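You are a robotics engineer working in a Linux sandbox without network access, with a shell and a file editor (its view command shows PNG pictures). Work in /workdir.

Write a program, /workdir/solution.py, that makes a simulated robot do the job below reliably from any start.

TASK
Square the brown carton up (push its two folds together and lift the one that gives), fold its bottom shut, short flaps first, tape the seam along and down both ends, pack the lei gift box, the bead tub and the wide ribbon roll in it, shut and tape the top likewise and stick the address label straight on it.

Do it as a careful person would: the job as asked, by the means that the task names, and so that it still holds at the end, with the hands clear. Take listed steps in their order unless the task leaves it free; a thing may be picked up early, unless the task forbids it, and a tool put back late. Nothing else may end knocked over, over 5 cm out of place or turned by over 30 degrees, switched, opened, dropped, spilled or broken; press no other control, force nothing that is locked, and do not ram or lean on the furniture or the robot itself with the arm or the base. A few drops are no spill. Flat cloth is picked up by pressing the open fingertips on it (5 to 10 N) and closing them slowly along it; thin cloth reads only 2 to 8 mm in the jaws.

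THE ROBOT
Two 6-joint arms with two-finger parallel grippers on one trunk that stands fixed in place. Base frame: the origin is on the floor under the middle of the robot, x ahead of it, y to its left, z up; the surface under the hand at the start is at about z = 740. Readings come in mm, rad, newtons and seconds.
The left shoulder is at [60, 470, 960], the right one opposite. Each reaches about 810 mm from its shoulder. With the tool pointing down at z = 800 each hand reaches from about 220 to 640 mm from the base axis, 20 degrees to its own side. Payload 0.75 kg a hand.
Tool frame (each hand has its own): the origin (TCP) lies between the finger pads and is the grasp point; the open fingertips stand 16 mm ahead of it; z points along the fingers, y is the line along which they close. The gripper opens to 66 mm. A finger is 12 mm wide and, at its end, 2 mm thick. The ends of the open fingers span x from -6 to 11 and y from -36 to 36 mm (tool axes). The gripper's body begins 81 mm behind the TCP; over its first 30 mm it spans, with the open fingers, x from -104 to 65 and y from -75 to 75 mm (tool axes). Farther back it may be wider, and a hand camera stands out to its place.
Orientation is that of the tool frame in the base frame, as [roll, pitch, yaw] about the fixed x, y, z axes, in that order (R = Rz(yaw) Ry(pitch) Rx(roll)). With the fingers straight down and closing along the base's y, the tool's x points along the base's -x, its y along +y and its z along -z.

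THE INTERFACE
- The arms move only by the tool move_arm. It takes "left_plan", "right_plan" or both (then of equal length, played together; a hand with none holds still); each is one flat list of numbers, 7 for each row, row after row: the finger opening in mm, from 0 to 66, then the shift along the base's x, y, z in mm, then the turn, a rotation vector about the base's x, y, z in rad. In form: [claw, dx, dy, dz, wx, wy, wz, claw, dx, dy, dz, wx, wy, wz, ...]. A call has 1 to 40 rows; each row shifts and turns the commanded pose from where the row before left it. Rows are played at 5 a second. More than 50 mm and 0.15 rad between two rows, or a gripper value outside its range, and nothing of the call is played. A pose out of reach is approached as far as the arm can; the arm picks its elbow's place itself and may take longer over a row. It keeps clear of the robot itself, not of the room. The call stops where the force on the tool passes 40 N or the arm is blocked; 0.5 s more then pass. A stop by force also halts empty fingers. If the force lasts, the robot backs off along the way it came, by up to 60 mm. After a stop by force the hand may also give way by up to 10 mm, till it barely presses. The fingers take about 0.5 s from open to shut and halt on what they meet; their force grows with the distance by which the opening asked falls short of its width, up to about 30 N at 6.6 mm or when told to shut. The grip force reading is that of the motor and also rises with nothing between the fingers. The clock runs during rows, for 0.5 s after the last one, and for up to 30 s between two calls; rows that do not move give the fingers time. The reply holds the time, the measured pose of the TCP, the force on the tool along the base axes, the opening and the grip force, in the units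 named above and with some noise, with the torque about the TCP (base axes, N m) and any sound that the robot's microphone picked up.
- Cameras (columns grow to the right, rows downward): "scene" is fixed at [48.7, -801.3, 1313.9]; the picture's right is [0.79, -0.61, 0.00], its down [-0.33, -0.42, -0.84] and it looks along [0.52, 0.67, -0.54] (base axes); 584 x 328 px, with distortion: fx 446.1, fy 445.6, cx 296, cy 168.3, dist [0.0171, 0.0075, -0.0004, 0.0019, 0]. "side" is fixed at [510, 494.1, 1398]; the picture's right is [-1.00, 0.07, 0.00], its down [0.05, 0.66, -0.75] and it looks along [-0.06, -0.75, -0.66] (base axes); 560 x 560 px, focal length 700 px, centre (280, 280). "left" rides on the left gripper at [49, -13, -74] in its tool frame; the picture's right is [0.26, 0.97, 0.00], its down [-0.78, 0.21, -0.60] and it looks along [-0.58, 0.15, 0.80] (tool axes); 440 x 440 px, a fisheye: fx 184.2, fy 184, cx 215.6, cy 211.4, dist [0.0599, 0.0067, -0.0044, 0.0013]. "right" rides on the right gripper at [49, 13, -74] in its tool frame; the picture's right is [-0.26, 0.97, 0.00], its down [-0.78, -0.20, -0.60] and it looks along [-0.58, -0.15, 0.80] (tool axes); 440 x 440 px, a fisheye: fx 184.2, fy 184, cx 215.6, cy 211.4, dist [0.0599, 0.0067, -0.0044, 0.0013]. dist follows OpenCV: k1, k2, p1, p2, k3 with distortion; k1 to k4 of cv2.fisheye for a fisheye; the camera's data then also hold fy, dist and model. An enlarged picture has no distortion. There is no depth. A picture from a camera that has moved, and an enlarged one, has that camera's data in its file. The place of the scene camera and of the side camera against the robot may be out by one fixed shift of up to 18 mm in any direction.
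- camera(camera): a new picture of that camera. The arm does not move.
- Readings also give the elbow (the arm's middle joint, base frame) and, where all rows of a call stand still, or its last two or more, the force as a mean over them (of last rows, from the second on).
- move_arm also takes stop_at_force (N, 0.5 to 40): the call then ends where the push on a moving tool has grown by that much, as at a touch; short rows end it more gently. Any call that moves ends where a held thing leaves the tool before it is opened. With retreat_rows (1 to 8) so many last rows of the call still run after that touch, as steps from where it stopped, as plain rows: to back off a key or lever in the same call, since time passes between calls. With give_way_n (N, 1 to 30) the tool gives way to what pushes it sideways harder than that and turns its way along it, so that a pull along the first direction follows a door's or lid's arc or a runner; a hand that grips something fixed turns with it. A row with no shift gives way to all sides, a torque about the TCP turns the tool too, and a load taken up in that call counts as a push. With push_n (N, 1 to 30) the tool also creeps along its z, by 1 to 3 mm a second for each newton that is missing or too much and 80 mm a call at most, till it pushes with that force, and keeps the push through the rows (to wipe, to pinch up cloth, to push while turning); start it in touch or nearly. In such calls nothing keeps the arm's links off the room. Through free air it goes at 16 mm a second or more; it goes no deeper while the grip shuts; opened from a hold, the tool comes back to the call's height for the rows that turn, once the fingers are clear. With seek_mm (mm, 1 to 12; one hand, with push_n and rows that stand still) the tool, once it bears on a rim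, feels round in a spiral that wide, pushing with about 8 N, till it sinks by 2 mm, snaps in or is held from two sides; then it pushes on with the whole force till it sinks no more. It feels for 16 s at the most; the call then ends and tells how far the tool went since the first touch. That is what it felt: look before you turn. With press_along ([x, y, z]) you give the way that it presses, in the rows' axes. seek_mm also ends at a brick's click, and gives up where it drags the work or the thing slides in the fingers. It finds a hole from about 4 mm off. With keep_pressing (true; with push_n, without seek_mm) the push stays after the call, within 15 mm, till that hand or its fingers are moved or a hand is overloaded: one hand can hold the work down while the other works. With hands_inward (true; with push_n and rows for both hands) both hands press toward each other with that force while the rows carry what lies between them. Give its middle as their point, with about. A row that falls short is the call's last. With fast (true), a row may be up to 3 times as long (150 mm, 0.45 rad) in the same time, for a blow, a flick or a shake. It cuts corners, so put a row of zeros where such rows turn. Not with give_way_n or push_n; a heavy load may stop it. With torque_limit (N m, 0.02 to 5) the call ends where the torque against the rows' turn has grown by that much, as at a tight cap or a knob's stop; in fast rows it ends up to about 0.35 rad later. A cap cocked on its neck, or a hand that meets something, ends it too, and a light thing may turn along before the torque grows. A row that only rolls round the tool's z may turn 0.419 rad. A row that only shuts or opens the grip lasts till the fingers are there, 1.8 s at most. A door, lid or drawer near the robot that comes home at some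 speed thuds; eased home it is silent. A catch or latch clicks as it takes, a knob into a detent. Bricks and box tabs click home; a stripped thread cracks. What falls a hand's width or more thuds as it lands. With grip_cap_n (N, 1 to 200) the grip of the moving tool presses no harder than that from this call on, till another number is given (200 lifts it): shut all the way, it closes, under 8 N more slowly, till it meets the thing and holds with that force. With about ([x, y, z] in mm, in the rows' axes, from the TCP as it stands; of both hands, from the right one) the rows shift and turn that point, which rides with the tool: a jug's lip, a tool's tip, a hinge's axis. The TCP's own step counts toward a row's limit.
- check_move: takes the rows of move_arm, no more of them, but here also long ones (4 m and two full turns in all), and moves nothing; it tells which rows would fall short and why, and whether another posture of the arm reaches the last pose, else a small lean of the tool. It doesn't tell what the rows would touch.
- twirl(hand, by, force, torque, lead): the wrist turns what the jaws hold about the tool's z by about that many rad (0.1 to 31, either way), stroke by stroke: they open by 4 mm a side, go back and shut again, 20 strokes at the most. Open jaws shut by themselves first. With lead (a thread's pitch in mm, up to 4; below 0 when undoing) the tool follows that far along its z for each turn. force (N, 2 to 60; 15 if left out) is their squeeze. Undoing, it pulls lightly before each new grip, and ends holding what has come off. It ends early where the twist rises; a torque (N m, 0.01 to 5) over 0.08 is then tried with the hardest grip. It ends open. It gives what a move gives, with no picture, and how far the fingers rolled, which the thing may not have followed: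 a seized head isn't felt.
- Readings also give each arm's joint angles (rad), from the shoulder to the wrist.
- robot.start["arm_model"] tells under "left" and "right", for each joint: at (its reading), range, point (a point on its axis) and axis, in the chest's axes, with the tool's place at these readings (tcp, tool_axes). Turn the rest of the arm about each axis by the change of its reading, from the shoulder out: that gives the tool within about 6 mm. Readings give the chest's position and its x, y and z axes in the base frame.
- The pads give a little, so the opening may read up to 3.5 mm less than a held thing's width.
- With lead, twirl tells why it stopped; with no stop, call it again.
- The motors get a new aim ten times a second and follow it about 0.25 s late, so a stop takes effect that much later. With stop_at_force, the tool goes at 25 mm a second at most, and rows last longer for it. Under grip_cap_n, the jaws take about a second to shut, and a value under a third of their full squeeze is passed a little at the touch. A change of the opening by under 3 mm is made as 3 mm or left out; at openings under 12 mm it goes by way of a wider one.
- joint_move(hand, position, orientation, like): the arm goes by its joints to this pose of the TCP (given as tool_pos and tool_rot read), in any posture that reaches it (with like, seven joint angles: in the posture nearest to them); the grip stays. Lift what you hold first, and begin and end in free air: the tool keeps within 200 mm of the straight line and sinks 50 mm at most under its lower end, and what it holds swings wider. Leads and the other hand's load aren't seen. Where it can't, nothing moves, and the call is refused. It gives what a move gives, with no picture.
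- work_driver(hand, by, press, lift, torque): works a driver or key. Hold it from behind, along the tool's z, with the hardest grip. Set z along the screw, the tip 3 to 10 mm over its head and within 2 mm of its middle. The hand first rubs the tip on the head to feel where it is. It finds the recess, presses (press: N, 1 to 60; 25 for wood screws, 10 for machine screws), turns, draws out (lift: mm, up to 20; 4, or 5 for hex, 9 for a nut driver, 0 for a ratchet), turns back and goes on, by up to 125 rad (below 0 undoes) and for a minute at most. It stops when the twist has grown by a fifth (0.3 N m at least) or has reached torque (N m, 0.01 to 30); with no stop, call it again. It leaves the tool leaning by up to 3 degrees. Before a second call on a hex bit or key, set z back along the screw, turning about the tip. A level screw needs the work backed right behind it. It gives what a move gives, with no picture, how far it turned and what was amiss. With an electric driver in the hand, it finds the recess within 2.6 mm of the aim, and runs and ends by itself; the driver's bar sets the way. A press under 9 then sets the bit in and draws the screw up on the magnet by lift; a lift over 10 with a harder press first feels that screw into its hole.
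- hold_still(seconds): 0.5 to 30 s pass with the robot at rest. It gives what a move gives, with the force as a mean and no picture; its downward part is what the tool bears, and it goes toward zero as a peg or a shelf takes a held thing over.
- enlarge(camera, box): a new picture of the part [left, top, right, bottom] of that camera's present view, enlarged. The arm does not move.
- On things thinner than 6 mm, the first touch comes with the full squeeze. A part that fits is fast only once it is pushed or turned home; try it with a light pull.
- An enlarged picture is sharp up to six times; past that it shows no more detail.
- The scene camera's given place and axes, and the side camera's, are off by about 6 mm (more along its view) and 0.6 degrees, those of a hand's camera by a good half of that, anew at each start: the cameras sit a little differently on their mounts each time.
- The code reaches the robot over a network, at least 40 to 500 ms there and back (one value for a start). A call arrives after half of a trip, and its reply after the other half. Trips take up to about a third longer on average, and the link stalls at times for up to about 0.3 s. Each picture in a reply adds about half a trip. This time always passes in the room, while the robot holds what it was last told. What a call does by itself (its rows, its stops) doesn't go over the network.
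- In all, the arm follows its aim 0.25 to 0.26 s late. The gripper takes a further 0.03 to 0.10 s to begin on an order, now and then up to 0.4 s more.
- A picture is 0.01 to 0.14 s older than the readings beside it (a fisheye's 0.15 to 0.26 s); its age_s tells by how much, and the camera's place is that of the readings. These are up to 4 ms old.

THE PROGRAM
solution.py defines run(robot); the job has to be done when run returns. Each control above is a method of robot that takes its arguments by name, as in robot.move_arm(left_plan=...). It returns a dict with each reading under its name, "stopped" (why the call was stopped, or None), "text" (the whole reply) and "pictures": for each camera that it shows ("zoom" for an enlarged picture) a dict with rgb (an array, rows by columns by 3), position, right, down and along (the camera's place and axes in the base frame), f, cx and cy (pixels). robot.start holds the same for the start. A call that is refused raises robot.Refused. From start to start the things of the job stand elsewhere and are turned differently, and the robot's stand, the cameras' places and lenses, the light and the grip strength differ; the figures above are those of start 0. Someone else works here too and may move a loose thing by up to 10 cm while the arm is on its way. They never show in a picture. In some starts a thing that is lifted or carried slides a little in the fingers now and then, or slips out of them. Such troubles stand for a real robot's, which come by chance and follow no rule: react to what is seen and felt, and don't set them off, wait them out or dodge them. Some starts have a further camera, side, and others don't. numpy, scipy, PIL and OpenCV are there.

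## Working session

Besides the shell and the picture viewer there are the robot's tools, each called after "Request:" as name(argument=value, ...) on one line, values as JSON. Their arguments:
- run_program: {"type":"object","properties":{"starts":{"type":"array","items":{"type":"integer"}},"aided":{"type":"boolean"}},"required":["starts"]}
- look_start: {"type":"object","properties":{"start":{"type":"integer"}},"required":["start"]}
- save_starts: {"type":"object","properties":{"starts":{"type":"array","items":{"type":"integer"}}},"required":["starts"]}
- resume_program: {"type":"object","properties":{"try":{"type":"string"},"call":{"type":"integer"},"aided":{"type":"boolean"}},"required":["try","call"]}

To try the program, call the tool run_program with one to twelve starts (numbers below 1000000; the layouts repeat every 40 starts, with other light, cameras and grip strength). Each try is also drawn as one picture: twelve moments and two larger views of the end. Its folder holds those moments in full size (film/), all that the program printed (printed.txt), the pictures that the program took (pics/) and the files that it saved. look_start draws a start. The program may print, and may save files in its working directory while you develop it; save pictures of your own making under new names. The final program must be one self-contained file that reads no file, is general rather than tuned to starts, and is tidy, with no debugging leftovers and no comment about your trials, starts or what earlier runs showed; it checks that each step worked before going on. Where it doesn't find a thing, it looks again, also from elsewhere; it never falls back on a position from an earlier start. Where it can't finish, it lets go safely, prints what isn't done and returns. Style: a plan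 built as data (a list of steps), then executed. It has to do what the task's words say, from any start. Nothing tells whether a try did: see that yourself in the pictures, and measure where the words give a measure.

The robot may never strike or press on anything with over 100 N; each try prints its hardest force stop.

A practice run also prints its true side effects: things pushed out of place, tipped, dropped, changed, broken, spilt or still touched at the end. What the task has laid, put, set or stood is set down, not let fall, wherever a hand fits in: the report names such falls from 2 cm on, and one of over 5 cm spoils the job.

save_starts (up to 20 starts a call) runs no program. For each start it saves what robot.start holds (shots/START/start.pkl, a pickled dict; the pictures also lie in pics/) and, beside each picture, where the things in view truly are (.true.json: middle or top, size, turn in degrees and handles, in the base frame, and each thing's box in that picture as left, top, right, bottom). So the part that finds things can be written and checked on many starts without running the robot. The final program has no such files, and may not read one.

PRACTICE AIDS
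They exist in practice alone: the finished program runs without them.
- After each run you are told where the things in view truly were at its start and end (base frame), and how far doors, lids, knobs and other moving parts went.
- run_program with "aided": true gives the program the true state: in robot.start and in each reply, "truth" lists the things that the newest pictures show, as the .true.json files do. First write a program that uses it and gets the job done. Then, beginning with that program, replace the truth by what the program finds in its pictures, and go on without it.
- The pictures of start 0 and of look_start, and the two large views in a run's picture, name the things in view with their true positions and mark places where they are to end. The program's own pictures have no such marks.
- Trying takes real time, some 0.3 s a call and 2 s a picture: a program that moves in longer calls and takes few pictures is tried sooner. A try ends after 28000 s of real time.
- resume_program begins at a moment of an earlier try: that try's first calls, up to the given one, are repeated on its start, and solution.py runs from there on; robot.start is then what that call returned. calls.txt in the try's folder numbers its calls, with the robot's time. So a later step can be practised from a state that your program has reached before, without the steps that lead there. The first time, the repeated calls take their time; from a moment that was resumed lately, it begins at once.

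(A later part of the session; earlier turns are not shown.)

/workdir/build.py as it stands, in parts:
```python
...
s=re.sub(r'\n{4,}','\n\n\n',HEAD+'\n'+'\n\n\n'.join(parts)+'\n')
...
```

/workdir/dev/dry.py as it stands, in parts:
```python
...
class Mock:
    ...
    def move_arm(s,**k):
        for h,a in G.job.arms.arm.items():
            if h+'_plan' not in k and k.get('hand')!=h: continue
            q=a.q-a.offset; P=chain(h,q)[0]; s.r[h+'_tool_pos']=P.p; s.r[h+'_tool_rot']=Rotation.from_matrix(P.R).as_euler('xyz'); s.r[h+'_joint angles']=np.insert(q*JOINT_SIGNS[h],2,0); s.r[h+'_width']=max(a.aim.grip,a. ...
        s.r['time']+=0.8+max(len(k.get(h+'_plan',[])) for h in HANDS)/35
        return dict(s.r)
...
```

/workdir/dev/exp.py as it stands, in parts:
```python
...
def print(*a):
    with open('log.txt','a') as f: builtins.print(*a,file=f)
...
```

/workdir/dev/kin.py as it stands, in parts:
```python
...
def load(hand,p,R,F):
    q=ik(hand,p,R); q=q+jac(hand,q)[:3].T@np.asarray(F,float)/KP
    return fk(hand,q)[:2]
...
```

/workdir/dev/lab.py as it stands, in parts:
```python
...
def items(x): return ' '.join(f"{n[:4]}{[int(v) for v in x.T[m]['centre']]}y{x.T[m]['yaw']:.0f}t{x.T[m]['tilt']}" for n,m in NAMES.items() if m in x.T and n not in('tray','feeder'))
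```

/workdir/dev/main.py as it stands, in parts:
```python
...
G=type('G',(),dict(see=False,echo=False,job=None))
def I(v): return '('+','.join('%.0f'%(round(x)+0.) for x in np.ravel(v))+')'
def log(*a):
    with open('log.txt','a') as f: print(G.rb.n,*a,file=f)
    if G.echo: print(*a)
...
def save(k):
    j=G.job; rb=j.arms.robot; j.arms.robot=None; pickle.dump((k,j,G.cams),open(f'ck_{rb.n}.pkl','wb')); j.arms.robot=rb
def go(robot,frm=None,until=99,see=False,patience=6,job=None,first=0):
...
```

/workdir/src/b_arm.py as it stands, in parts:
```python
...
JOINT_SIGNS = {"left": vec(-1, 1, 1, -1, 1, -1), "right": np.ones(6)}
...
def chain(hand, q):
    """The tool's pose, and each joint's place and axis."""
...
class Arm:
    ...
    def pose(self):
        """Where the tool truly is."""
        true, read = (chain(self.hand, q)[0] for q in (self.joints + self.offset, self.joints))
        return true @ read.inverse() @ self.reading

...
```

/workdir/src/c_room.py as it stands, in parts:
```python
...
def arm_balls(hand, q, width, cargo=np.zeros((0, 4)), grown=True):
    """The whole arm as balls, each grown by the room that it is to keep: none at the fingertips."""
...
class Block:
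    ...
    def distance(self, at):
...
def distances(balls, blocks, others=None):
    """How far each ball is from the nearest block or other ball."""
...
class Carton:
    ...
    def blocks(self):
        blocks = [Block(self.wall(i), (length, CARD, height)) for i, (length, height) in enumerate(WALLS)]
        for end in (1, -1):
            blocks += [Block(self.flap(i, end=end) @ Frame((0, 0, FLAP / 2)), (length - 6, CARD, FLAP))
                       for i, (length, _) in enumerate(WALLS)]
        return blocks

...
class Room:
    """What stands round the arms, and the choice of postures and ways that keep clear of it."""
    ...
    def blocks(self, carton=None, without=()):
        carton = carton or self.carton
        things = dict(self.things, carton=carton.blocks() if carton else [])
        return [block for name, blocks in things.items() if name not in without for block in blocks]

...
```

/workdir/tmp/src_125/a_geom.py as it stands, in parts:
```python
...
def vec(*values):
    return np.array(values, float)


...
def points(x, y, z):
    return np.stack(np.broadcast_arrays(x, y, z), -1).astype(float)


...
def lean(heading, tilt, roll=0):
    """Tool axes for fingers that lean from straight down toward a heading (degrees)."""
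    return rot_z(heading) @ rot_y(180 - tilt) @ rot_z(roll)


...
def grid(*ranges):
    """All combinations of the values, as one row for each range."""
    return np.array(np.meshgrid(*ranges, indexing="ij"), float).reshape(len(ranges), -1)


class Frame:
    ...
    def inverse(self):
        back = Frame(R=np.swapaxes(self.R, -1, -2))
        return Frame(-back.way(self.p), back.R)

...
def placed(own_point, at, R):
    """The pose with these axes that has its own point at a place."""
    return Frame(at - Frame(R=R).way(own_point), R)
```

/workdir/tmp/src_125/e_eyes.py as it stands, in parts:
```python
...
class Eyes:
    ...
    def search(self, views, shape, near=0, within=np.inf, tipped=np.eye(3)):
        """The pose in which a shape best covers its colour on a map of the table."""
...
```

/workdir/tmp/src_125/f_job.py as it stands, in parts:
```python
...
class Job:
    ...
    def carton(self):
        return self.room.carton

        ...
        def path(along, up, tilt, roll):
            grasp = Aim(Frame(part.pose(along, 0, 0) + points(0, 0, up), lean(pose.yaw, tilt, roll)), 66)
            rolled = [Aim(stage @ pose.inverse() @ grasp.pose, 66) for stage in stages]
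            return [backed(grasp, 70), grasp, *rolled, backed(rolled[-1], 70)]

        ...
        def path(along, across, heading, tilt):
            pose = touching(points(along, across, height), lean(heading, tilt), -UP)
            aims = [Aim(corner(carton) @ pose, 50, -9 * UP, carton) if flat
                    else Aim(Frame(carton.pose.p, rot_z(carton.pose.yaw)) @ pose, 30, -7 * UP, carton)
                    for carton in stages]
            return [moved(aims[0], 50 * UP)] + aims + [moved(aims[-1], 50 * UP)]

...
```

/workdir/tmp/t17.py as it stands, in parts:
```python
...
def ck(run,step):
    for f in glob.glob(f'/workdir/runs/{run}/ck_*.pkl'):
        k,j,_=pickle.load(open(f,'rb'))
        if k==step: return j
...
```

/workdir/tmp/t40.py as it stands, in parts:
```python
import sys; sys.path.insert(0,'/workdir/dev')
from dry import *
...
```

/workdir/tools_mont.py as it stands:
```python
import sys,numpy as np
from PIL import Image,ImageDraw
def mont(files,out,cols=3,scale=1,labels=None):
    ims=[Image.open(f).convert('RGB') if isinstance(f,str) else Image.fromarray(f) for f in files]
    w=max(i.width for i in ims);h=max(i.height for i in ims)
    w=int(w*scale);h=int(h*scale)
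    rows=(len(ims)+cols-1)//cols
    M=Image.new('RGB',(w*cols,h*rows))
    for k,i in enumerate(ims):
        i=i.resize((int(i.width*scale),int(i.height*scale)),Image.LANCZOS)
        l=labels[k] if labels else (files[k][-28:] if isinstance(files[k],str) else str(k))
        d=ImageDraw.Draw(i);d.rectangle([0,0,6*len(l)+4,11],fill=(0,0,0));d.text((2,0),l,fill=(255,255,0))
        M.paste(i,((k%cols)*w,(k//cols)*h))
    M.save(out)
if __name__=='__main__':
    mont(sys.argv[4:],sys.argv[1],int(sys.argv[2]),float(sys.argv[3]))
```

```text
truly, at the start (base frame, mm): brown carton middle [404.0, -215.0, 742.0], turned -110.0 degrees; lei gift box middle [386.0, 109.0, 763.0], turned -96.0 degrees; brown carton inside top [362.0, -200.0, 818.0], turned -110.0 degrees; bead tub middle [318.0, 161.0, 767.0], turned -98.0 degrees; wide ribbon roll middle [306.0, 80.0, 764.0], turned -108.0 degrees; address label middle [508.0, 86.0, 815.0], turned -72.0 degrees; brown carton back top flap middle [436.0, -386.0, 751.0], turned to 0.0 degrees (shut 90.0, open 0.0); brown carton back wall middle [352.0, -356.0, 751.0], turned to 178.0 degrees (shut 90.0, open 0.0); brown carton front top flap middle [487.0, -246.0, 742.0], turned to 0.0 degrees (shut 90.0, open 0.0); brown carton left top flap middle [495.0, -211.0, 748.0], turned to 0.0 degrees (shut 90.0, open 0.0); brown carton left wall middle [416.0, -182.0, 748.0], turned to 2.0 degrees (shut 90.0, open 0.0); order tray middle [346.0, 115.0, 746.0], turned -98.0 degrees; brown carton back bottom flap middle [269.0, -326.0, 751.0], turned to 0.0 degrees (shut 90.0, open 0.0); carton leaflet middle [726.0, -241.0, 873.0], turned -110.0 degrees; red tape gun middle [385.0, -593.0, 769.0], turned 16.0 degrees; label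 feeder middle [532.0, 94.0, 777.0], turned -72.0 degrees
truly, at the end (base frame, mm): brown carton middle [421.0, -132.0, 792.0], turned -52.0 degrees; lei gift box middle [363.0, -179.0, 762.0], turned -142.0 degrees; brown carton inside top [361.0, -179.0, 748.0], turned -52.0 degrees; bead tub middle [339.0, -201.0, 804.0], turned -165.0 degrees; wide ribbon roll middle [386.0, -164.0, 801.0], turned -129.0 degrees; address label middle [393.0, -161.0, 845.0], turned -142.0 degrees; red tape gun middle [386.0, -590.0, 769.0], turned 17.0 degrees; brown carton right top flap middle [406.0, -239.0, 838.0], turned to 91.5 degrees (shut 90.0, open 0.0); brown carton right wall middle [430.0, -269.0, 792.0], turned to 88.9 degrees (shut 90.0, open 0.0); brown carton back top flap middle [332.0, -205.0, 843.0], turned to 90.3 degrees (shut 90.0, open 0.0); brown carton back wall middle [301.0, -228.0, 792.0], turned to 91.1 degrees (shut 90.0, open 0.0); order tray middle [347.0, 115.0, 746.0], turned -98.0 degrees; brown carton front top flap middle [391.0, -156.0, 843.0], turned to 90.4 degrees (shut 90.0, open 0.0); label feeder middle [532.0, 94.0, 777.0], turned -72.0 degrees; brown carton back bottom flap middle [332.0, -205.0, 742.0], turned to 90.0 degrees (shut 90.0, open 0.0); brown carton left top flap middle [317.0, -122.0, 837.0], turned to 92.7 degrees (shut 90.0, open 0.0)
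truly, parts that move: brown carton back top flap turns from 90 (shut) to 0 (open) degrees: 0 at the start, -21.6 to 90.4 on the way, 90.3 at the end; brown carton back wall turns from 90 (shut) to 0 (open) degrees: 178 at the start, 53.3 to 178 on the way, 91.1 at the end; brown carton front top flap turns from 90 (shut) to 0 (open) degrees: 0 at the start, -88 to 90.5 on the way, 90.4 at the end; brown carton left top flap turns from 90 (shut) to 0 (open) degrees: 0 at the start, -0.2 to 156.3 on the way, 92.7 at the end; brown carton left wall turns from 90 (shut) to 0 (open) degrees: 2 at the start, 2 to 126.7 on the way, 88.9 at the end; brown carton back bottom flap turns from 90 (shut) to 0 (open) degrees: 0 at the start, -11.6 to 90.4 on the way, 90 at the end; brown carton left bottom flap turns from 90 (shut) to 0 (open) degrees: 0 at the start, -0.7 to 153.8 on the way, 89.7 at the end; brown carton front bottom flap turns from 90 (shut) to 0 (open) degrees: 0 at the start, -11.3 to 90.4 on the way, 90 at the end
At 313 s, trying to square the carton up: a move ended early: stopped in row 10 (right hand): the force on the tool passed its limit at 40 N (the readings are from after the stop); the commanded pose is now the measured one
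At 1348 s, trying to pack the bead tub: the bead tub was not where it had been
Done after 1916 s.

start 91: the program ran to its end; ended at 2313 s after 944 calls; force stops 0; side effects: none; picture: runs/125_start91/film.png
truly, at the start (base frame, mm): brown carton middle [483.0, -246.0, 742.0], turned -105.0 degrees; lei gift box middle [314.0, 44.0, 763.0], turned 100.0 degrees; brown carton inside top [440.0, -235.0, 818.0], turned -105.0 degrees; bead tub middle [394.0, 12.0, 767.0], turned 98.0 degrees; wide ribbon roll middle [383.0, 94.0, 764.0], turned 88.0 degrees; address label middle [528.0, 13.0, 815.0], turned -60.0 degrees; order tray middle [354.0, 49.0, 746.0], turned 98.0 degrees; brown carton back wall middle [445.0, -391.0, 751.0], turned to 178.0 degrees (shut 90.0, open 0.0); brown carton back bottom flap middle [359.0, -368.0, 751.0], turned to 0.0 degrees (shut 90.0, open 0.0); brown carton front bottom flap middle [397.0, -223.0, 742.0], turned to 0.0 degrees (shut 90.0, open 0.0); brown carton right wall middle [436.0, -425.0, 744.0], turned to 2.0 degrees (shut 90.0, open 0.0); brown carton right bottom flap middle [354.0, -403.0, 744.0], turned to -0.0 degrees (shut 90.0, open 0.0); brown carton left wall middle [492.0, -212.0, 748.0], turned to 2.0 degrees (shut 90.0, open 0.0); brown carton left bottom flap middle [409.0, -190.0, 748.0], turned to 0.0 degrees (shut 90.0, open 0.0); brown carton back top flap middle [531.0, -413.0, 751.0], turned to 0.0 degrees (shut 90.0, open 0.0); brown carton front top flap middle [569.0, -268.0, 742.0], turned to 0.0 degrees (shut 90.0, open 0.0)
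truly, at the end (base frame, mm): brown carton middle [399.0, -152.0, 792.0], turned -51.0 degrees; lei gift box middle [339.0, -205.0, 763.0], turned 41.0 degrees; brown carton inside top [340.0, -201.0, 748.0], turned -51.0 degrees; bead tub middle [315.0, -225.0, 804.0], turned -22.0 degrees; wide ribbon roll middle [363.0, -187.0, 802.0], turned 67.0 degrees; address label middle [425.0, -233.0, 845.0], turned -121.0 degrees; brown carton right top flap middle [387.0, -260.0, 837.0], turned to 93.3 degrees (shut 90.0, open 0.0); brown carton right wall middle [412.0, -289.0, 792.0], turned to 88.1 degrees (shut 90.0, open 0.0); brown carton back top flap middle [313.0, -229.0, 843.0], turned to 90.5 degrees (shut 90.0, open 0.0); brown carton back wall middle [283.0, -253.0, 792.0], turned to 91.9 degrees (shut 90.0, open 0.0); brown carton front top flap middle [369.0, -176.0, 843.0], turned to 90.4 degrees (shut 90.0, open 0.0); red tape gun middle [471.0, -684.0, 769.0], turned -1.0 degrees; brown carton back bottom flap middle [313.0, -229.0, 742.0], turned to 90.0 degrees (shut 90.0, open 0.0); brown carton left top flap middle [295.0, -145.0, 838.0], turned to 92.2 degrees (shut 90.0, open 0.0); order tray middle [354.0, 49.0, 746.0], turned 98.0 degrees; brown carton front bottom flap middle [369.0, -176.0, 742.0], turned to 90.0 degrees (shut 90.0, open 0.0)
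truly, parts that move: brown carton back wall turns from 90 (shut) to 0 (open) degrees: 178 at the start, 49.5 to 178 on the way, 91.9 at the end; brown carton back bottom flap turns from 90 (shut) to 0 (open) degrees: 0 at the start, -1.5 to 90.5 on the way, 90 at the end; brown carton front bottom flap turns from 90 (shut) to 0 (open) degrees: 0 at the start, -3.1 to 90.4 on the way, 90 at the end; brown carton right wall turns from 90 (shut) to 0 (open) degrees: 2 at the start, 2 to 130.5 on the way, 88.1 at the end; brown carton right bottom flap turns from 90 (shut) to 0 (open) degrees: -0 at the start, -1.4 to 156.2 on the way, 89.9 at the end; brown carton left wall turns from 90 (shut) to 0 (open) degrees: 2 at the start, 2 to 130.5 on the way, 88.1 at the end; brown carton left bottom flap turns from 90 (shut) to 0 (open) degrees: 0 at the start, 0 to 151.9 on the way, 89.7 at the end; brown carton back top flap turns from 90 (shut) to 0 (open) degrees: 0 at the start, -22.2 to 90.5 on the way, 90.5 at the end
At 1882 s, trying to take the label off its backing: the label is still on its backing
At 1944 s, trying to take the label off its backing: the label is still on its backing
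At 2008 s, trying to take the label off its backing: the label is still on its backing
At 2066 s, trying to take the label off its backing: the label is still on its backing
At 2125 s, trying to take the label off its backing: the label is still on its backing
At 2183 s, trying to take the label off its backing: the label is still on its backing
At 2240 s, trying to take the label off its backing: the label is still on its backing
At 2295 s, trying to take the label off its backing: the label is still on its backing
Not done: take the label off its backing; lay it on the carton; press it on; put the tape gun back; take the hands away

start 79: the program ran to its end; ended at 1943 s after 859 calls; force stops 0; side effects: none; picture: runs/125_start79/film.png
truly, at the start (base frame, mm): brown carton middle [430.0, -216.0, 742.0], turned -105.0 degrees; lei gift box middle [301.0, 95.0, 763.0], turned 81.0 degrees; brown carton inside top [387.0, -204.0, 818.0], turned -105.0 degrees; bead tub middle [366.0, 39.0, 767.0], turned 79.0 degrees; wide ribbon roll middle [382.0, 119.0, 764.0], turned 69.0 degrees; address label middle [489.0, 20.0, 815.0], turned -90.0 degrees; brown carton left wall middle [439.0, -182.0, 748.0], turned to 2.0 degrees (shut 90.0, open 0.0); brown carton front top flap middle [516.0, -240.0, 742.0], turned to 0.0 degrees (shut 90.0, open 0.0); brown carton left top flap middle [521.0, -205.0, 748.0], turned to 0.0 degrees (shut 90.0, open 0.0); brown carton back wall middle [390.0, -361.0, 751.0], turned to 178.0 degrees (shut 90.0, open 0.0); brown carton back top flap middle [476.0, -384.0, 751.0], turned to 0.0 degrees (shut 90.0, open 0.0); brown carton left bottom flap middle [358.0, -160.0, 748.0], turned to 0.0 degrees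 (shut 90.0, open 0.0); brown carton front bottom flap middle [345.0, -192.0, 742.0], turned to 0.0 degrees (shut 90.0, open 0.0); brown carton right wall middle [381.0, -395.0, 744.0], turned to 2.0 degrees (shut 90.0, open 0.0); brown carton back bottom flap middle [305.0, -337.0, 751.0], turned to 0.0 degrees (shut 90.0, open 0.0); brown carton right top flap middle [463.0, -417.0, 744.0], turned to -0.0 degrees (shut 90.0, open 0.0)
truly, at the end (base frame, mm): brown carton middle [412.0, -143.0, 792.0], turned -48.0 degrees; lei gift box middle [359.0, -195.0, 762.0], turned 43.0 degrees; brown carton inside top [355.0, -195.0, 748.0], turned -48.0 degrees; bead tub middle [336.0, -219.0, 804.0], turned -58.0 degrees; wide ribbon roll middle [380.0, -178.0, 801.0], turned 35.0 degrees; address label middle [383.0, -172.0, 845.0], turned -137.0 degrees; brown carton right top flap middle [405.0, -251.0, 837.0], turned to 93.3 degrees (shut 90.0, open 0.0); red tape gun middle [403.0, -623.0, 769.0], turned 0.0 degrees; brown carton right wall middle [431.0, -279.0, 792.0], turned to 88.9 degrees (shut 90.0, open 0.0); brown carton back top flap middle [328.0, -223.0, 843.0], turned to 90.3 degrees (shut 90.0, open 0.0); brown carton back wall middle [300.0, -248.0, 792.0], turned to 91.1 degrees (shut 90.0, open 0.0); brown carton front top flap middle [384.0, -169.0, 843.0], turned to 90.6 degrees (shut 90.0, open 0.0); order tray middle [340.0, 87.0, 746.0], turned 79.0 degrees; brown carton back bottom flap middle [328.0, -223.0, 742.0], turned to 90.0 degrees (shut 90.0, open 0.0); brown carton left top flap middle [307.0, -141.0, 836.0], turned to 95.3 degrees (shut 90.0, open 0.0); brown carton front bottom flap middle [384.0, -169.0, 742.0], turned to 90.0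 degrees (shut 90.0, open 0.0)
truly, parts that move: brown carton left wall turns from 90 (shut) to 0 (open) degrees: 2 at the start, 2 to 128.7 on the way, 88.9 at the end; brown carton front top flap turns from 90 (shut) to 0 (open) degrees: 0 at the start, -88.9 to 90.6 on the way, 90.6 at the end; brown carton left top flap turns from 90 (shut) to 0 (open) degrees: 0 at the start, -1 to 155.4 on the way, 95.3 at the end; brown carton back wall turns from 90 (shut) to 0 (open) degrees: 178 at the start, 51.3 to 178 on the way, 91.1 at the end; brown carton back top flap turns from 90 (shut) to 0 (open) degrees: 0 at the start, -22.3 to 90.4 on the way, 90.3 at the end; brown carton left bottom flap turns from 90 (shut) to 0 (open) degrees: 0 at the start, 0 to 157.9 on the way, 91.3 at the end; brown carton front bottom flap turns from 90 (shut) to 0 (open) degrees: 0 at the start, -20.6 to 90.6 on the way, 90 at the end; brown carton right wall turns from 90 (shut) to 0 (open) degrees: 2 at the start, 2 to 128.7 on the way, 88.9 at the end
Done after 1943 s.

start 100: the program ran to its end; ended at 2102 s after 919 calls; force stops 0; side effects: none; picture: runs/125_start100/film.png
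truly, at the start (base frame, mm): brown carton middle [377.0, -53.0, 742.0], turned -80.0 degrees; lei gift box middle [338.0, 321.0, 763.0], turned 10.0 degrees; brown carton inside top [333.0, -61.0, 818.0], turned -80.0 degrees; bead tub middle [307.0, 241.0, 767.0], turned 8.0 degrees; wide ribbon roll middle [388.0, 253.0, 764.0], turned -2.0 degrees; address label middle [502.0, 163.0, 815.0], turned -86.0 degrees; label feeder middle [527.0, 165.0, 777.0], turned -86.0 degrees; order tray middle [344.0, 282.0, 746.0], turned 8.0 degrees; brown carton left bottom flap middle [287.0, -33.0, 748.0], turned to 0.0 degrees (shut 90.0, open 0.0); brown carton front bottom flap middle [289.0, -68.0, 742.0], turned to 0.0 degrees (shut 90.0, open 0.0); brown carton left wall middle [371.0, -18.0, 748.0], turned to 2.0 degrees (shut 90.0, open 0.0); brown carton back bottom flap middle [315.0, -216.0, 751.0], turned to 0.0 degrees (shut 90.0, open 0.0); brown carton left top flap middle [454.0, -4.0, 748.0], turned to 0.0 degrees (shut 90.0, open 0.0); brown carton front top flap middle [464.0, -38.0, 742.0], turned to 0.0 degrees (shut 90.0, open 0.0); brown carton back wall middle [402.0, -201.0, 751.0], turned to 178.0 degrees (shut 90.0, open 0.0); brown carton right bottom flap middle [324.0, -250.0, 744.0], turned to -0.0 degrees (shut 90.0, open 0.0)
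truly, at the end (base frame, mm): brown carton middle [413.0, -127.0, 792.0], turned -52.0 degrees; lei gift box middle [352.0, -178.0, 762.0], turned 39.0 degrees; brown carton inside top [352.0, -174.0, 748.0], turned -52.0 degrees; bead tub middle [331.0, -199.0, 804.0], turned -148.0 degrees; wide ribbon roll middle [373.0, -162.0, 801.0], turned 159.0 degrees; address label middle [378.0, -158.0, 845.0], turned -145.0 degrees; red tape gun middle [401.0, -440.0, 769.0], turned -21.0 degrees; order tray middle [343.0, 282.0, 746.0], turned 8.0 degrees; brown carton right top flap middle [398.0, -235.0, 838.0], turned to 92.2 degrees (shut 90.0, open 0.0); brown carton right wall middle [422.0, -264.0, 792.0], turned to 88.2 degrees (shut 90.0, open 0.0); brown carton back top flap middle [324.0, -201.0, 843.0], turned to 90.4 degrees (shut 90.0, open 0.0); label feeder middle [527.0, 165.0, 777.0], turned -86.0 degrees; brown carton back wall middle [294.0, -225.0, 792.0], turned to 91.8 degrees (shut 90.0, open 0.0); brown carton front top flap middle [382.0, -150.0, 843.0], turned to 90.3 degrees (shut 90.0, open 0.0); brown carton back bottom flap middle [324.0, -201.0, 742.0], turned to 90.0 degrees (shut 90.0, open 0.0); brown carton left top flap middle [309.0, -117.0, 838.0], turned to 91.1 degrees (shut 90.0, open 0.0)
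truly, parts that move: brown carton left bottom flap turns from 90 (shut) to 0 (open) degrees: 0 at the start, -0.3 to 153 on the way, 89.7 at the end; brown carton front bottom flap turns from 90 (shut) to 0 (open) degrees: 0 at the start, -4.1 to 90.3 on the way, 90 at the end; brown carton left wall turns from 90 (shut) to 0 (open) degrees: 2 at the start, 2 to 128 on the way, 88.2 at the end; brown carton back bottom flap turns from 90 (shut) to 0 (open) degrees: 0 at the start, -10.2 to 90.4 on the way, 90 at the end; brown carton left top flap turns from 90 (shut) to 0 (open) degrees: 0 at the start, 0 to 154.4 on the way, 91.1 at the end; brown carton front top flap turns from 90 (shut) to 0 (open) degrees: 0 at the start, -87.5 to 90.4 on the way, 90.3 at the end; brown carton back wall turns from 90 (shut) to 0 (open) degrees: 178 at the start, 52 to 178 on the way, 91.8 at the end; brown carton right bottom flap turns from 90 (shut) to 0 (open) degrees: -0 at the start, -0 to 152.1 on the way, 89.7 at the end
At 347 s, trying to square the carton up: the fingertips find no hold on the carton's lower layer
At 1616 s, trying to fold the top's far long flap: a move ended early: {'left': "row 1 (row 1: the arm would meet the robot's body; short by 9.0 mm and 0.157 rad)"}
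Done after 2102 s.
```

```bash
cd /workdir
ls runs/125_start91 runs/125_start91/film; ls runs/125_start91/pics | tail -40 | tr '\n' ' '; awk '$0 ~ /18[0-9][0-9]\./' runs/125_start91/calls.txt | head -50
```

```text
runs/125_start91:
calls.txt
film
film.png
pics
printed.txt
solution.py

runs/125_start91/film:
00_0s.png
01_58s.png
02_134s.png
03_195s.png
04_341s.png
05_532s.png
06_828s.png
07_1074s.png
08_1326s.png
09_1550s.png
10_1916s.png
11_2313s.png
895_left.json 895_left.png 903_left.json 903_left.png 904_right.json 904_right.png 907_left.json 907_left.png 916_left.json 916_left.png 923_left.json 923_left.png 931_left.json 931_left.png 932_right.json 932_right.png 935_left.json 935_left.png 944_left.json 944_left.png 950_left.json 950_left.png 958_left.json 958_left.png 959_right.json 959_right.png 962_left.json 962_left.png 971_left.json 971_left.png 978_left.json 978_left.png 986_left.json 986_left.png 987_right.json 987_right.png 990_left.json 990_left.png 997_left.json 997_left.png 711 1800.9 s move_arm
712 1803.9 s move_arm
713 1812.8 s move_arm
714 1814.8 s move_arm
715 1818.2 s move_arm
716 1820.2 s move_arm
717 1822.8 s move_arm
718 1827.4 s move_arm
719 1828.8 s hold_still
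720 1829.3 s camera
721 1838.6 s move_arm
722 1840.9 s move_arm
723 1842.3 s hold_still
724 1842.7 s camera
725 1847.6 s move_arm
726 1849.5 s joint_move
727 1853.0 s move_arm
728 1857.8 s move_arm
729 1859.2 s hold_still
730 1859.7 s camera
731 1861.8 s move_arm
732 1863.2 s move_arm
733 1864.3 s move_arm
734 1865.4 s move_arm
735 1867.5 s move_arm
736 1868.7 s move_arm
737 1869.9 s move_arm
738 1871.3 s hold_still
739 1871.8 s camera
740 1874.4 s move_arm
741 1880.7 s move_arm
742 1882.2 s hold_still
743 1882.6 s camera
744 1884.7 s hold_still
745 1887.7 s move_arm
746 1888.8 s joint_move
747 1891.5 s move_arm
748 1892.7 s joint_move
749 1895.7 s move_arm
750 1897.3 s joint_move
751 1898.6 s joint_move
```

View /workdir/runs/125_start91/film.png

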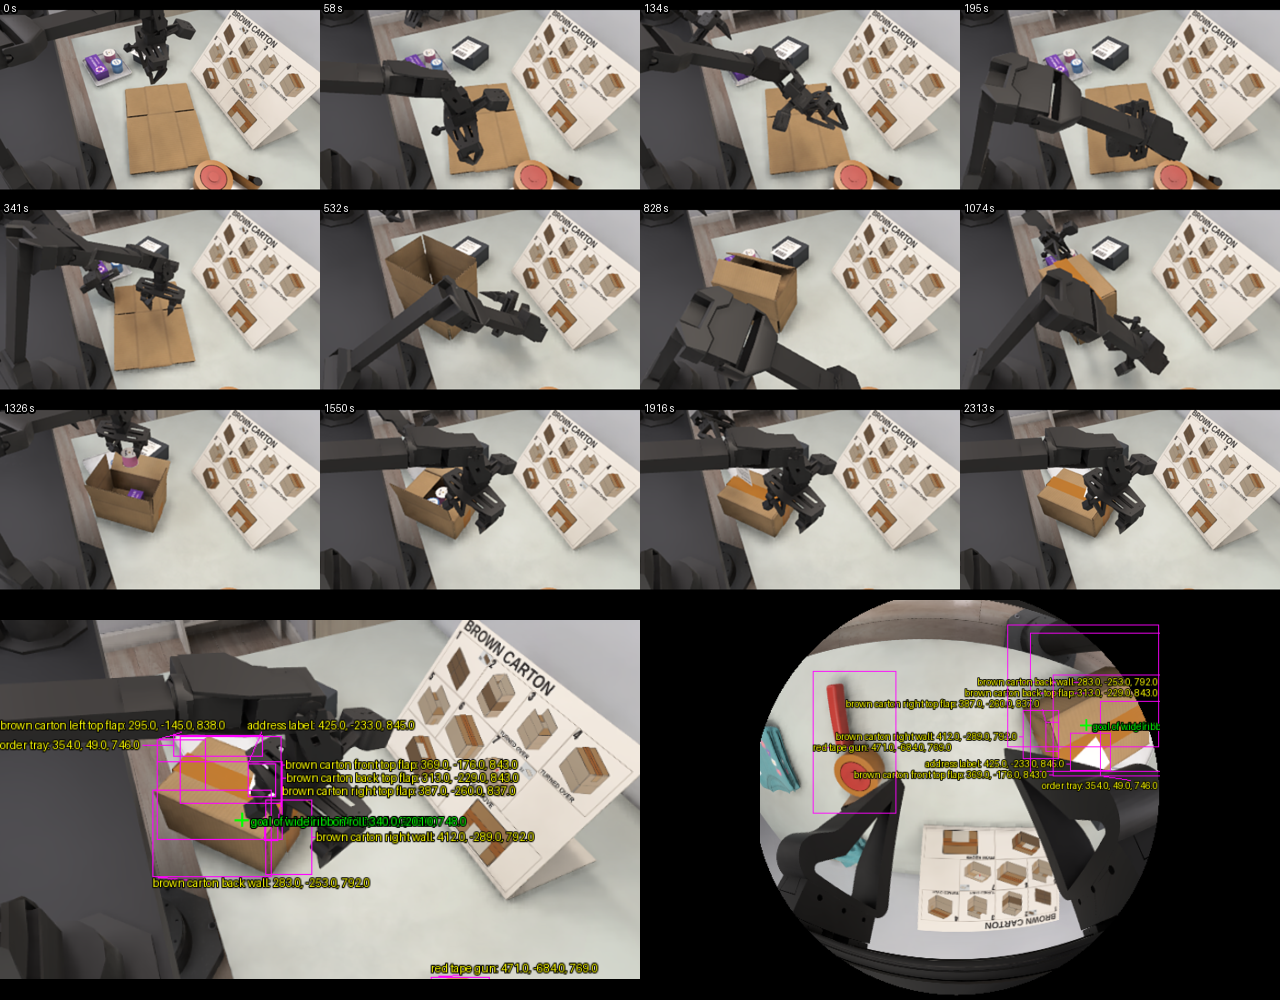

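```bash
cd /workdir && ls runs/125_start91/pics | grep png | awk -F_ '$1>=765 && $1<=830' | tr '\n' ' '; cat runs/125_start91/pics/997_left.json | head -c 600
```

```text
766_right.png 769_right.png 781_left.png 785_right.png 791_left.png 800_left.png 804_left.png 816_left.png 817_right.png 824_left.png {"position": [448.2, -38.7, 866.1], "right": [-0.3875, -0.3906, -0.835], "down": [-0.7745, 0.6292, 0.0651], "along": [0.5, 0.6719, -0.5464], "f": 184.2, "cx": 215.6, "cy": 211.4, "fy": 184.0, "dist": [0.0599, 0.0067, -0.0044, 0.0013], "model": "fisheye", "age_s": 0.204}
```

```bash
cd /workdir && P=runs/125_start91/pics; python3 tools_mont.py tmp/m.png 3 1 $P/781_left.png $P/791_left.png $P/800_left.png $P/804_left.png $P/816_left.png $P/817_right.png
```

```text
(no output)
```

View /workdir/tmp/m.png

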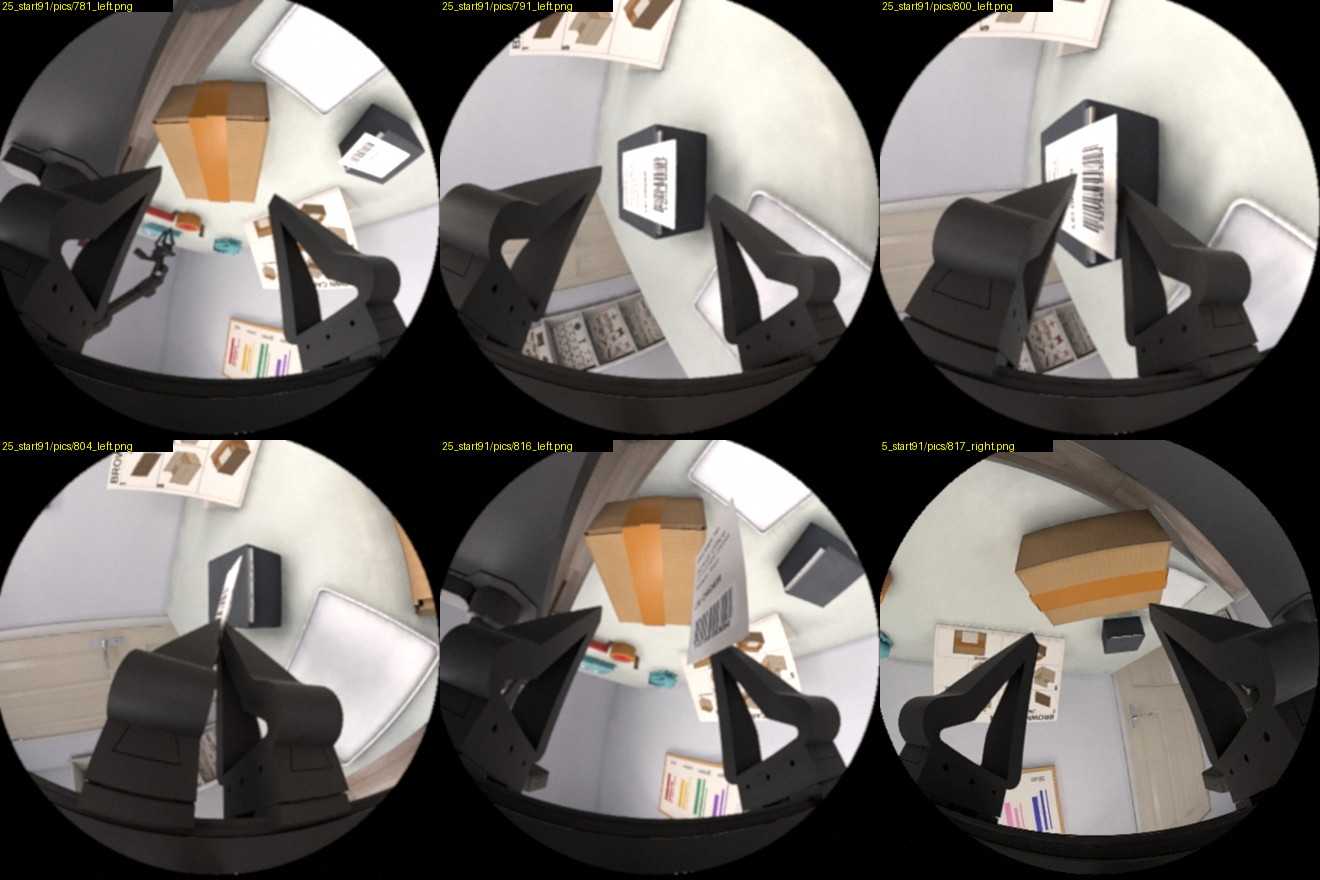

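```bash
cd /workdir && cat > tmp/pics.py <<'EOF'
"""pics.py RUN t0 t1 [cols scale]: montage of the pictures taken between two robot times"""
import sys,glob,re,subprocess
from PIL import Image,ImageDraw
def cams(run):
    calls=[l.split() for l in open(f'/workdir/runs/{run}/calls.txt') if l[0].isdigit()]
    c=[(int(l[0]),float(l[1])) for l in calls if l[3]=='camera']
    f=sorted(glob.glob(f'/workdir/runs/{run}/pics/*.png'),key=lambda f:int(re.search(r'/(\d+)_\w+\.png',f)[1]))
    f=[x for x in f if int(re.search(r'/(\d+)_\w+\.png',x)[1])>0]
    return c,f
if __name__=='__main__':
    run,t0,t1=sys.argv[1],float(sys.argv[2]),float(sys.argv[3]); cols=int(sys.argv[4]) if len(sys.argv)>4 else 4; s=float(sys.argv[5]) if len(sys.argv)>5 else 0.75
    c,f=cams(run); print(len(c),len(f))
    sel=[(x,y) for x,y in zip(c,f) if t0<=x[1]<=t1]; w=int(440*s)
    M=Image.new('RGB',(cols*w,-(-len(sel)//cols)*w))
    for i,((n,t),p) in enumerate(sel):
        im=Image.open(p).convert('RGB').resize((w,w)); ImageDraw.Draw(im).text((2,2),f'c{n} {t:.0f}s {p.split("/")[-1][:-4]}',fill='yellow'); M.paste(im,(i%cols*w,i//cols*w))
    M.save('/workdir/tmp/m.png')
EOF
python3 tmp/pics.py 125_start87 1060 1240; ls runs/125_start87/film
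```

```text
147 147
00_0s.png
01_50s.png
02_92s.png
03_154s.png
04_236s.png
05_341s.png
06_535s.png
07_746s.png
08_974s.png
09_1139s.png
10_1348s.png
11_1532s.png
```

View /workdir/tmp/m.png

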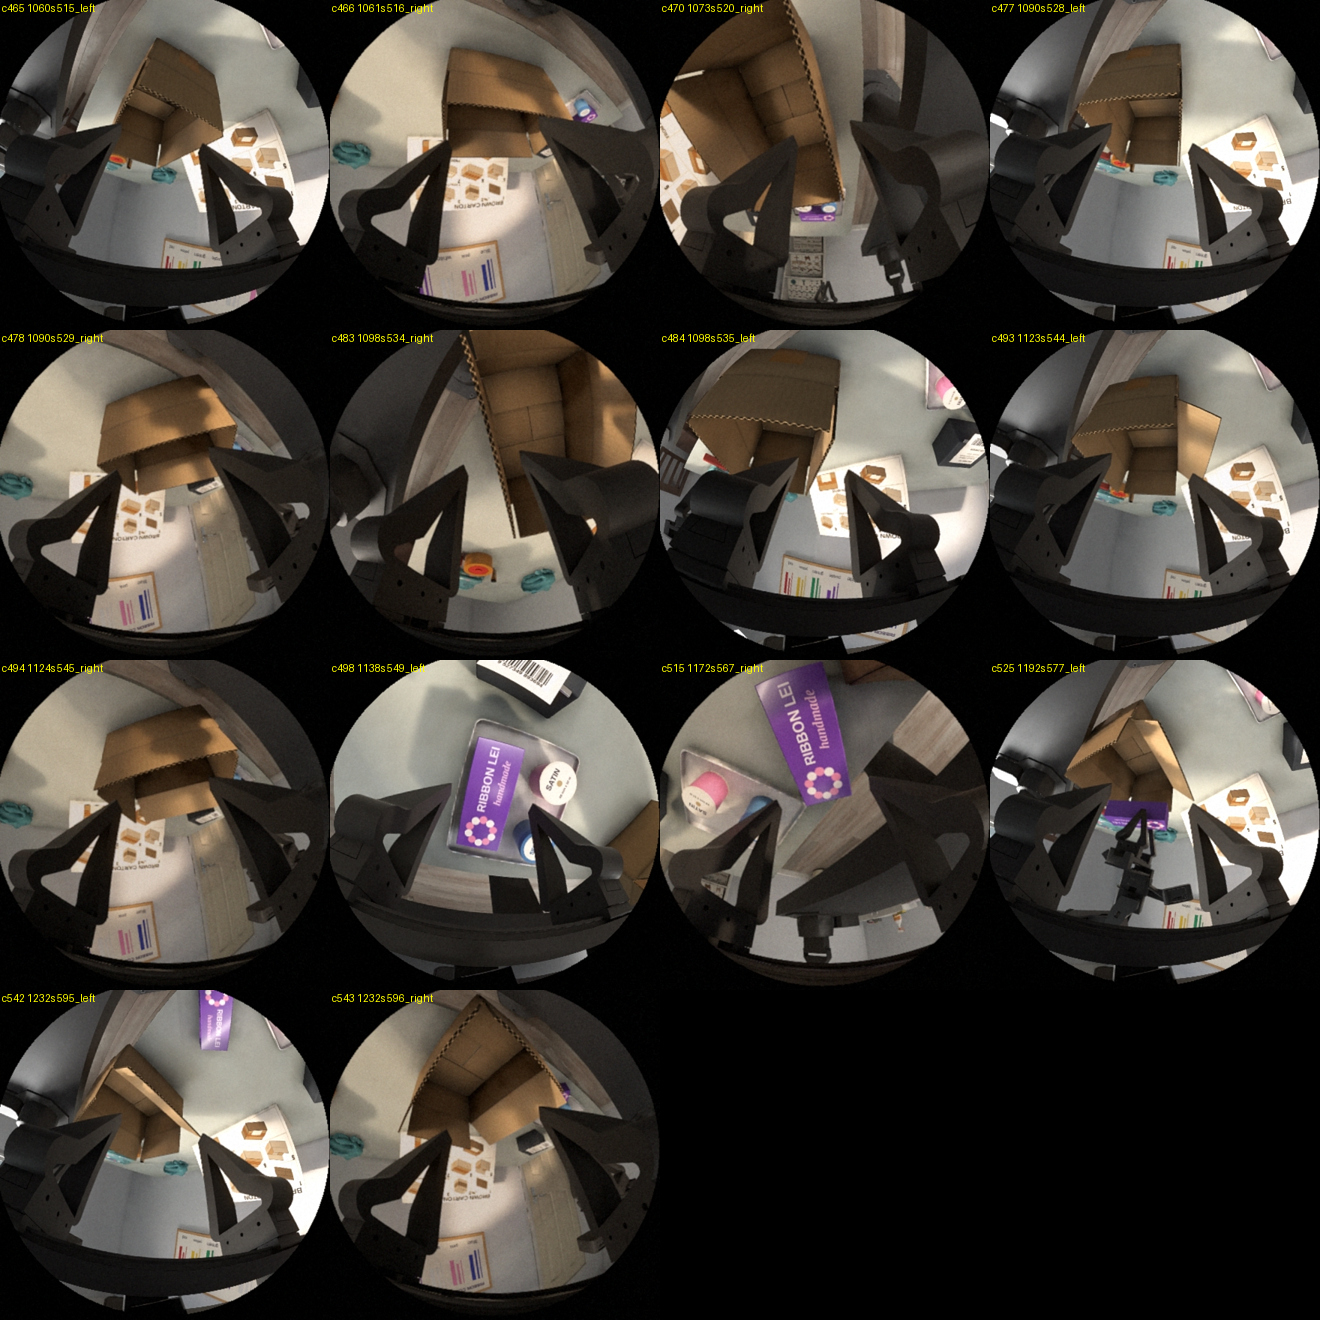

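```bash
cd /workdir && python3 tmp/pics.py 125_start85 1600 1860 5 0.6; awk '$2>1160 && $2<1195' runs/125_start87/calls.txt | tr '\n' ';'
```

```text
231 231
512 1164.3 s move_arm;513 1170.2 s move_arm;514 1171.3 s hold_still;515 1171.5 s camera;516 1172.7 s move_arm;517 1173.6 s move_arm;518 1174.4 s move_arm;519 1175.7 s move_arm;520 1178.5 s move_arm;521 1180.0 s move_arm;522 1186.2 s move_arm;523 1190.3 s move_arm;524 1191.5 s hold_still;525 1191.6 s camera;526 1193.6 s hold_still;
```

View /workdir/tmp/m.png

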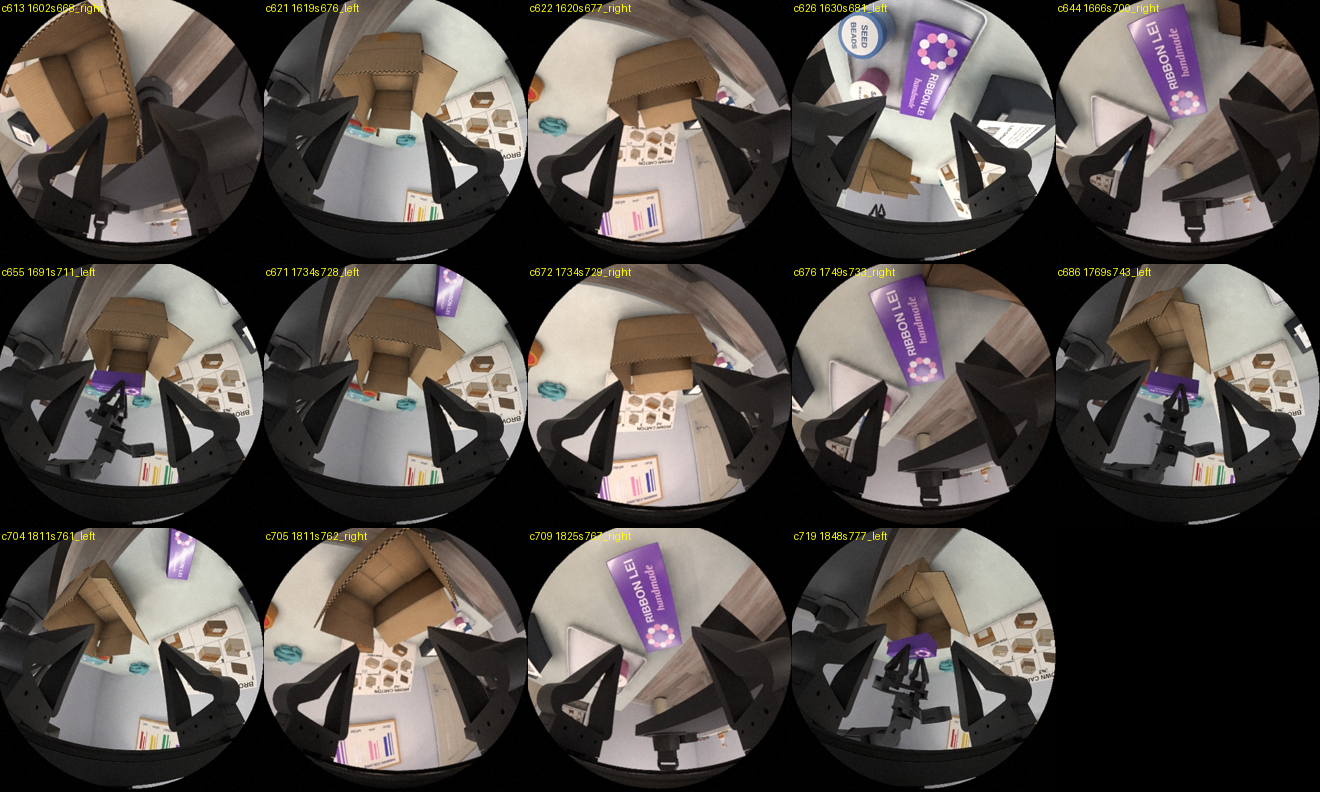

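```bash
cd /workdir && cat > tmp/t41.py <<'EOF'
import sys; sys.path.insert(0,'/workdir/dev')
from dry import *
import c_room
def ck(run,k):
    for f in sorted(glob.glob(f'/workdir/runs/{run}/ck_*.pkl'),key=lambda f:int(f.split('_')[-1][:-4])):
        kk,j,_=pickle.load(open(f,'rb'))
        if kk==k:
            r={'time':0}
            for h,a in j.arms.arm.items(): r.update({h+'_force':np.zeros(3),h+'_width':66,h+'_tool_pos':a.reading.p,h+'_tool_rot':Rotation.from_matrix(a.reading.R).as_euler('xyz'),h+'_joint angles':np.insert(a.joints*JOINT_SIGNS[h],2,0)})
            return j,r
_way=Room.way
def way(s,hand,aim,others):
    qs=_way(s,hand,aim,others); arm=s.arms[hand]; Q=np.vstack([arm.q,qs]); Q=np.array([np.interp(np.arange(0,len(Q)-1,0.2),np.arange(len(Q)),c) for c in Q.T]).T
    T=chain(hand,Q)[0]; B=s.carton.blocks(); b=arm_balls(hand,Q,max(aim.grip,arm.holds),grown=False); D=np.array([distances(b,[k]) for k in B]); i=np.unravel_index(D.argmin(),D.shape)
    out=f'arm {D.min():.0f} blk{i[0]} at{i[1]}/{len(Q)} ball{i[2]}'
    f=sys._getframe(2).f_locals
    if len(arm.cargo) and 'item' in f:
        item=f['item']; grasp=placed(vec(2,0,6),points(f['hold'][1],0,item.size[2]/2-9),lean(0,*f['hold'][::2])); P=grasp.inverse()(grid(*[np.linspace(-1,1,7)]*3).T*item.size/2)
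        W=T.p[:,None]+P@np.swapaxes(T.R,1,2); D=np.array([k.distance(W) for k in B]); i=np.unravel_index(D.argmin(),D.shape)
        out+=f' box {D.min():.0f} blk{i[0]} at{i[1]} pt{I(s.carton.pose.inverse()(W[i[1:]]))} hold{f["hold"]}'
    log('   way',hand,sys._getframe(2).f_code.co_name,out)
    return qs
Room.way=way
def one(run):
    d=f'/tmp/dry{run}'; os.makedirs(d,exist_ok=True); os.chdir(d); open('log.txt','w'); G.job=None
    if not (c:=ck(run,10)): return ''
    j,r=c; G.rb=None
    go(Mock(r),job=j,first=10,until=int(os.environ.get('UNTIL',11)),patience=0)
    return f'#### {run}\n'+''.join(l for l in open('log.txt') if re.search(os.environ.get('PAT','box|TROU|CRASH|transfer'),l))
if __name__=='__main__':
    for o in mp.Pool(2).imap(one,sys.argv[1:]): print(o,end='')
EOF
python3 tmp/t41.py 121_start7 121_start5 121_start0 121_start1 124_start70 123_start30 122_start16 2>&1 | cut -c1-200
```

```text
#### 124_start70
0 == 10 pack the lei gift box t0 23:33
7    tight transfer_plan right (15,8,12,0) 1 (68,17,15,0)
7    tight transfer_plan right (15,8,4,0) 1 (63,16,14,-8)
7    tight transfer_plan right (150,12,20,0) 1 (70,12,15,2)
8    way left transfer arm 62 blk7 at27/85 ball16
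13    way left set_down arm 44 blk3 at49/50 ball16 box 18 blk6 at49 pt(-110,101,46) hold[np.float64(30.0), np.float64(0.0), np.float64(0.0)]
17    tight transfer_plan right (150,12,20,0) 1 (70,12,15,2)
18    way right transfer arm 15 blk7 at114/115 ball39
23    way right set_down arm 15 blk7 at0/105 ball39 box 5 blk6 at7 pt(-112,98,66) hold[np.float64(12.0), np.float64(20.0), np.float64(0.0)]
#### 123_start30
0 == 10 pack the lei gift box t0 23:33
7    tight transfer_plan right (15,12,20,0) 1 (73,12,16,1)
7    tight transfer_plan right (15,8,4,0) 1 (63,16,14,-8)
7    tight transfer_plan right (150,12,20,0) 1 (70,12,15,2)
8    way left transfer arm 66 blk7 at27/85 ball16
13    way left set_down arm 44 blk3 at49/50 ball16 box 18 blk6 at49 pt(-110,101,46) hold[np.float64(30.0), np.float64(0.0), np.float64(0.0)]
17    tight transfer_plan right (150,12,20,0) 1 (70,12,15,2)
18    way right transfer arm 16 blk6 at114/115 ball58
23    way right set_down arm 15 blk6 at0/105 ball58 box 5 blk6 at7 pt(-112,98,66) hold[np.float64(12.0), np.float64(20.0), np.float64(0.0)]
#### 122_start16
0 == 10 pack the lei gift box t0 23:33
7    tight transfer_plan right (90,12,20,0) 1 (47,15,10,2)
8    way left transfer arm 40 blk6 at47/110 ball17
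13    way left set_down arm 28 blk7 at69/70 ball58 box 23 blk6 at60 pt(-130,103,70) hold[np.float64(0.0), np.float64(0.0), np.float64(180.0)]
17    tight transfer_plan right (90,12,20,0) 1 (47,15,10,2)
18    way right transfer arm 30 blk7 at129/130 ball58
23    way right set_down arm 30 blk7 at0/95 ball58 box 24 blk3 at0 pt(-132,90,46) hold[np.float64(12.0), np.float64(20.0), np.float64(0.0)]
```

```bash
cd /workdir && python3 tmp/pics.py 125_start81 1120 1420 8 0.37
```

```text
262 262
```

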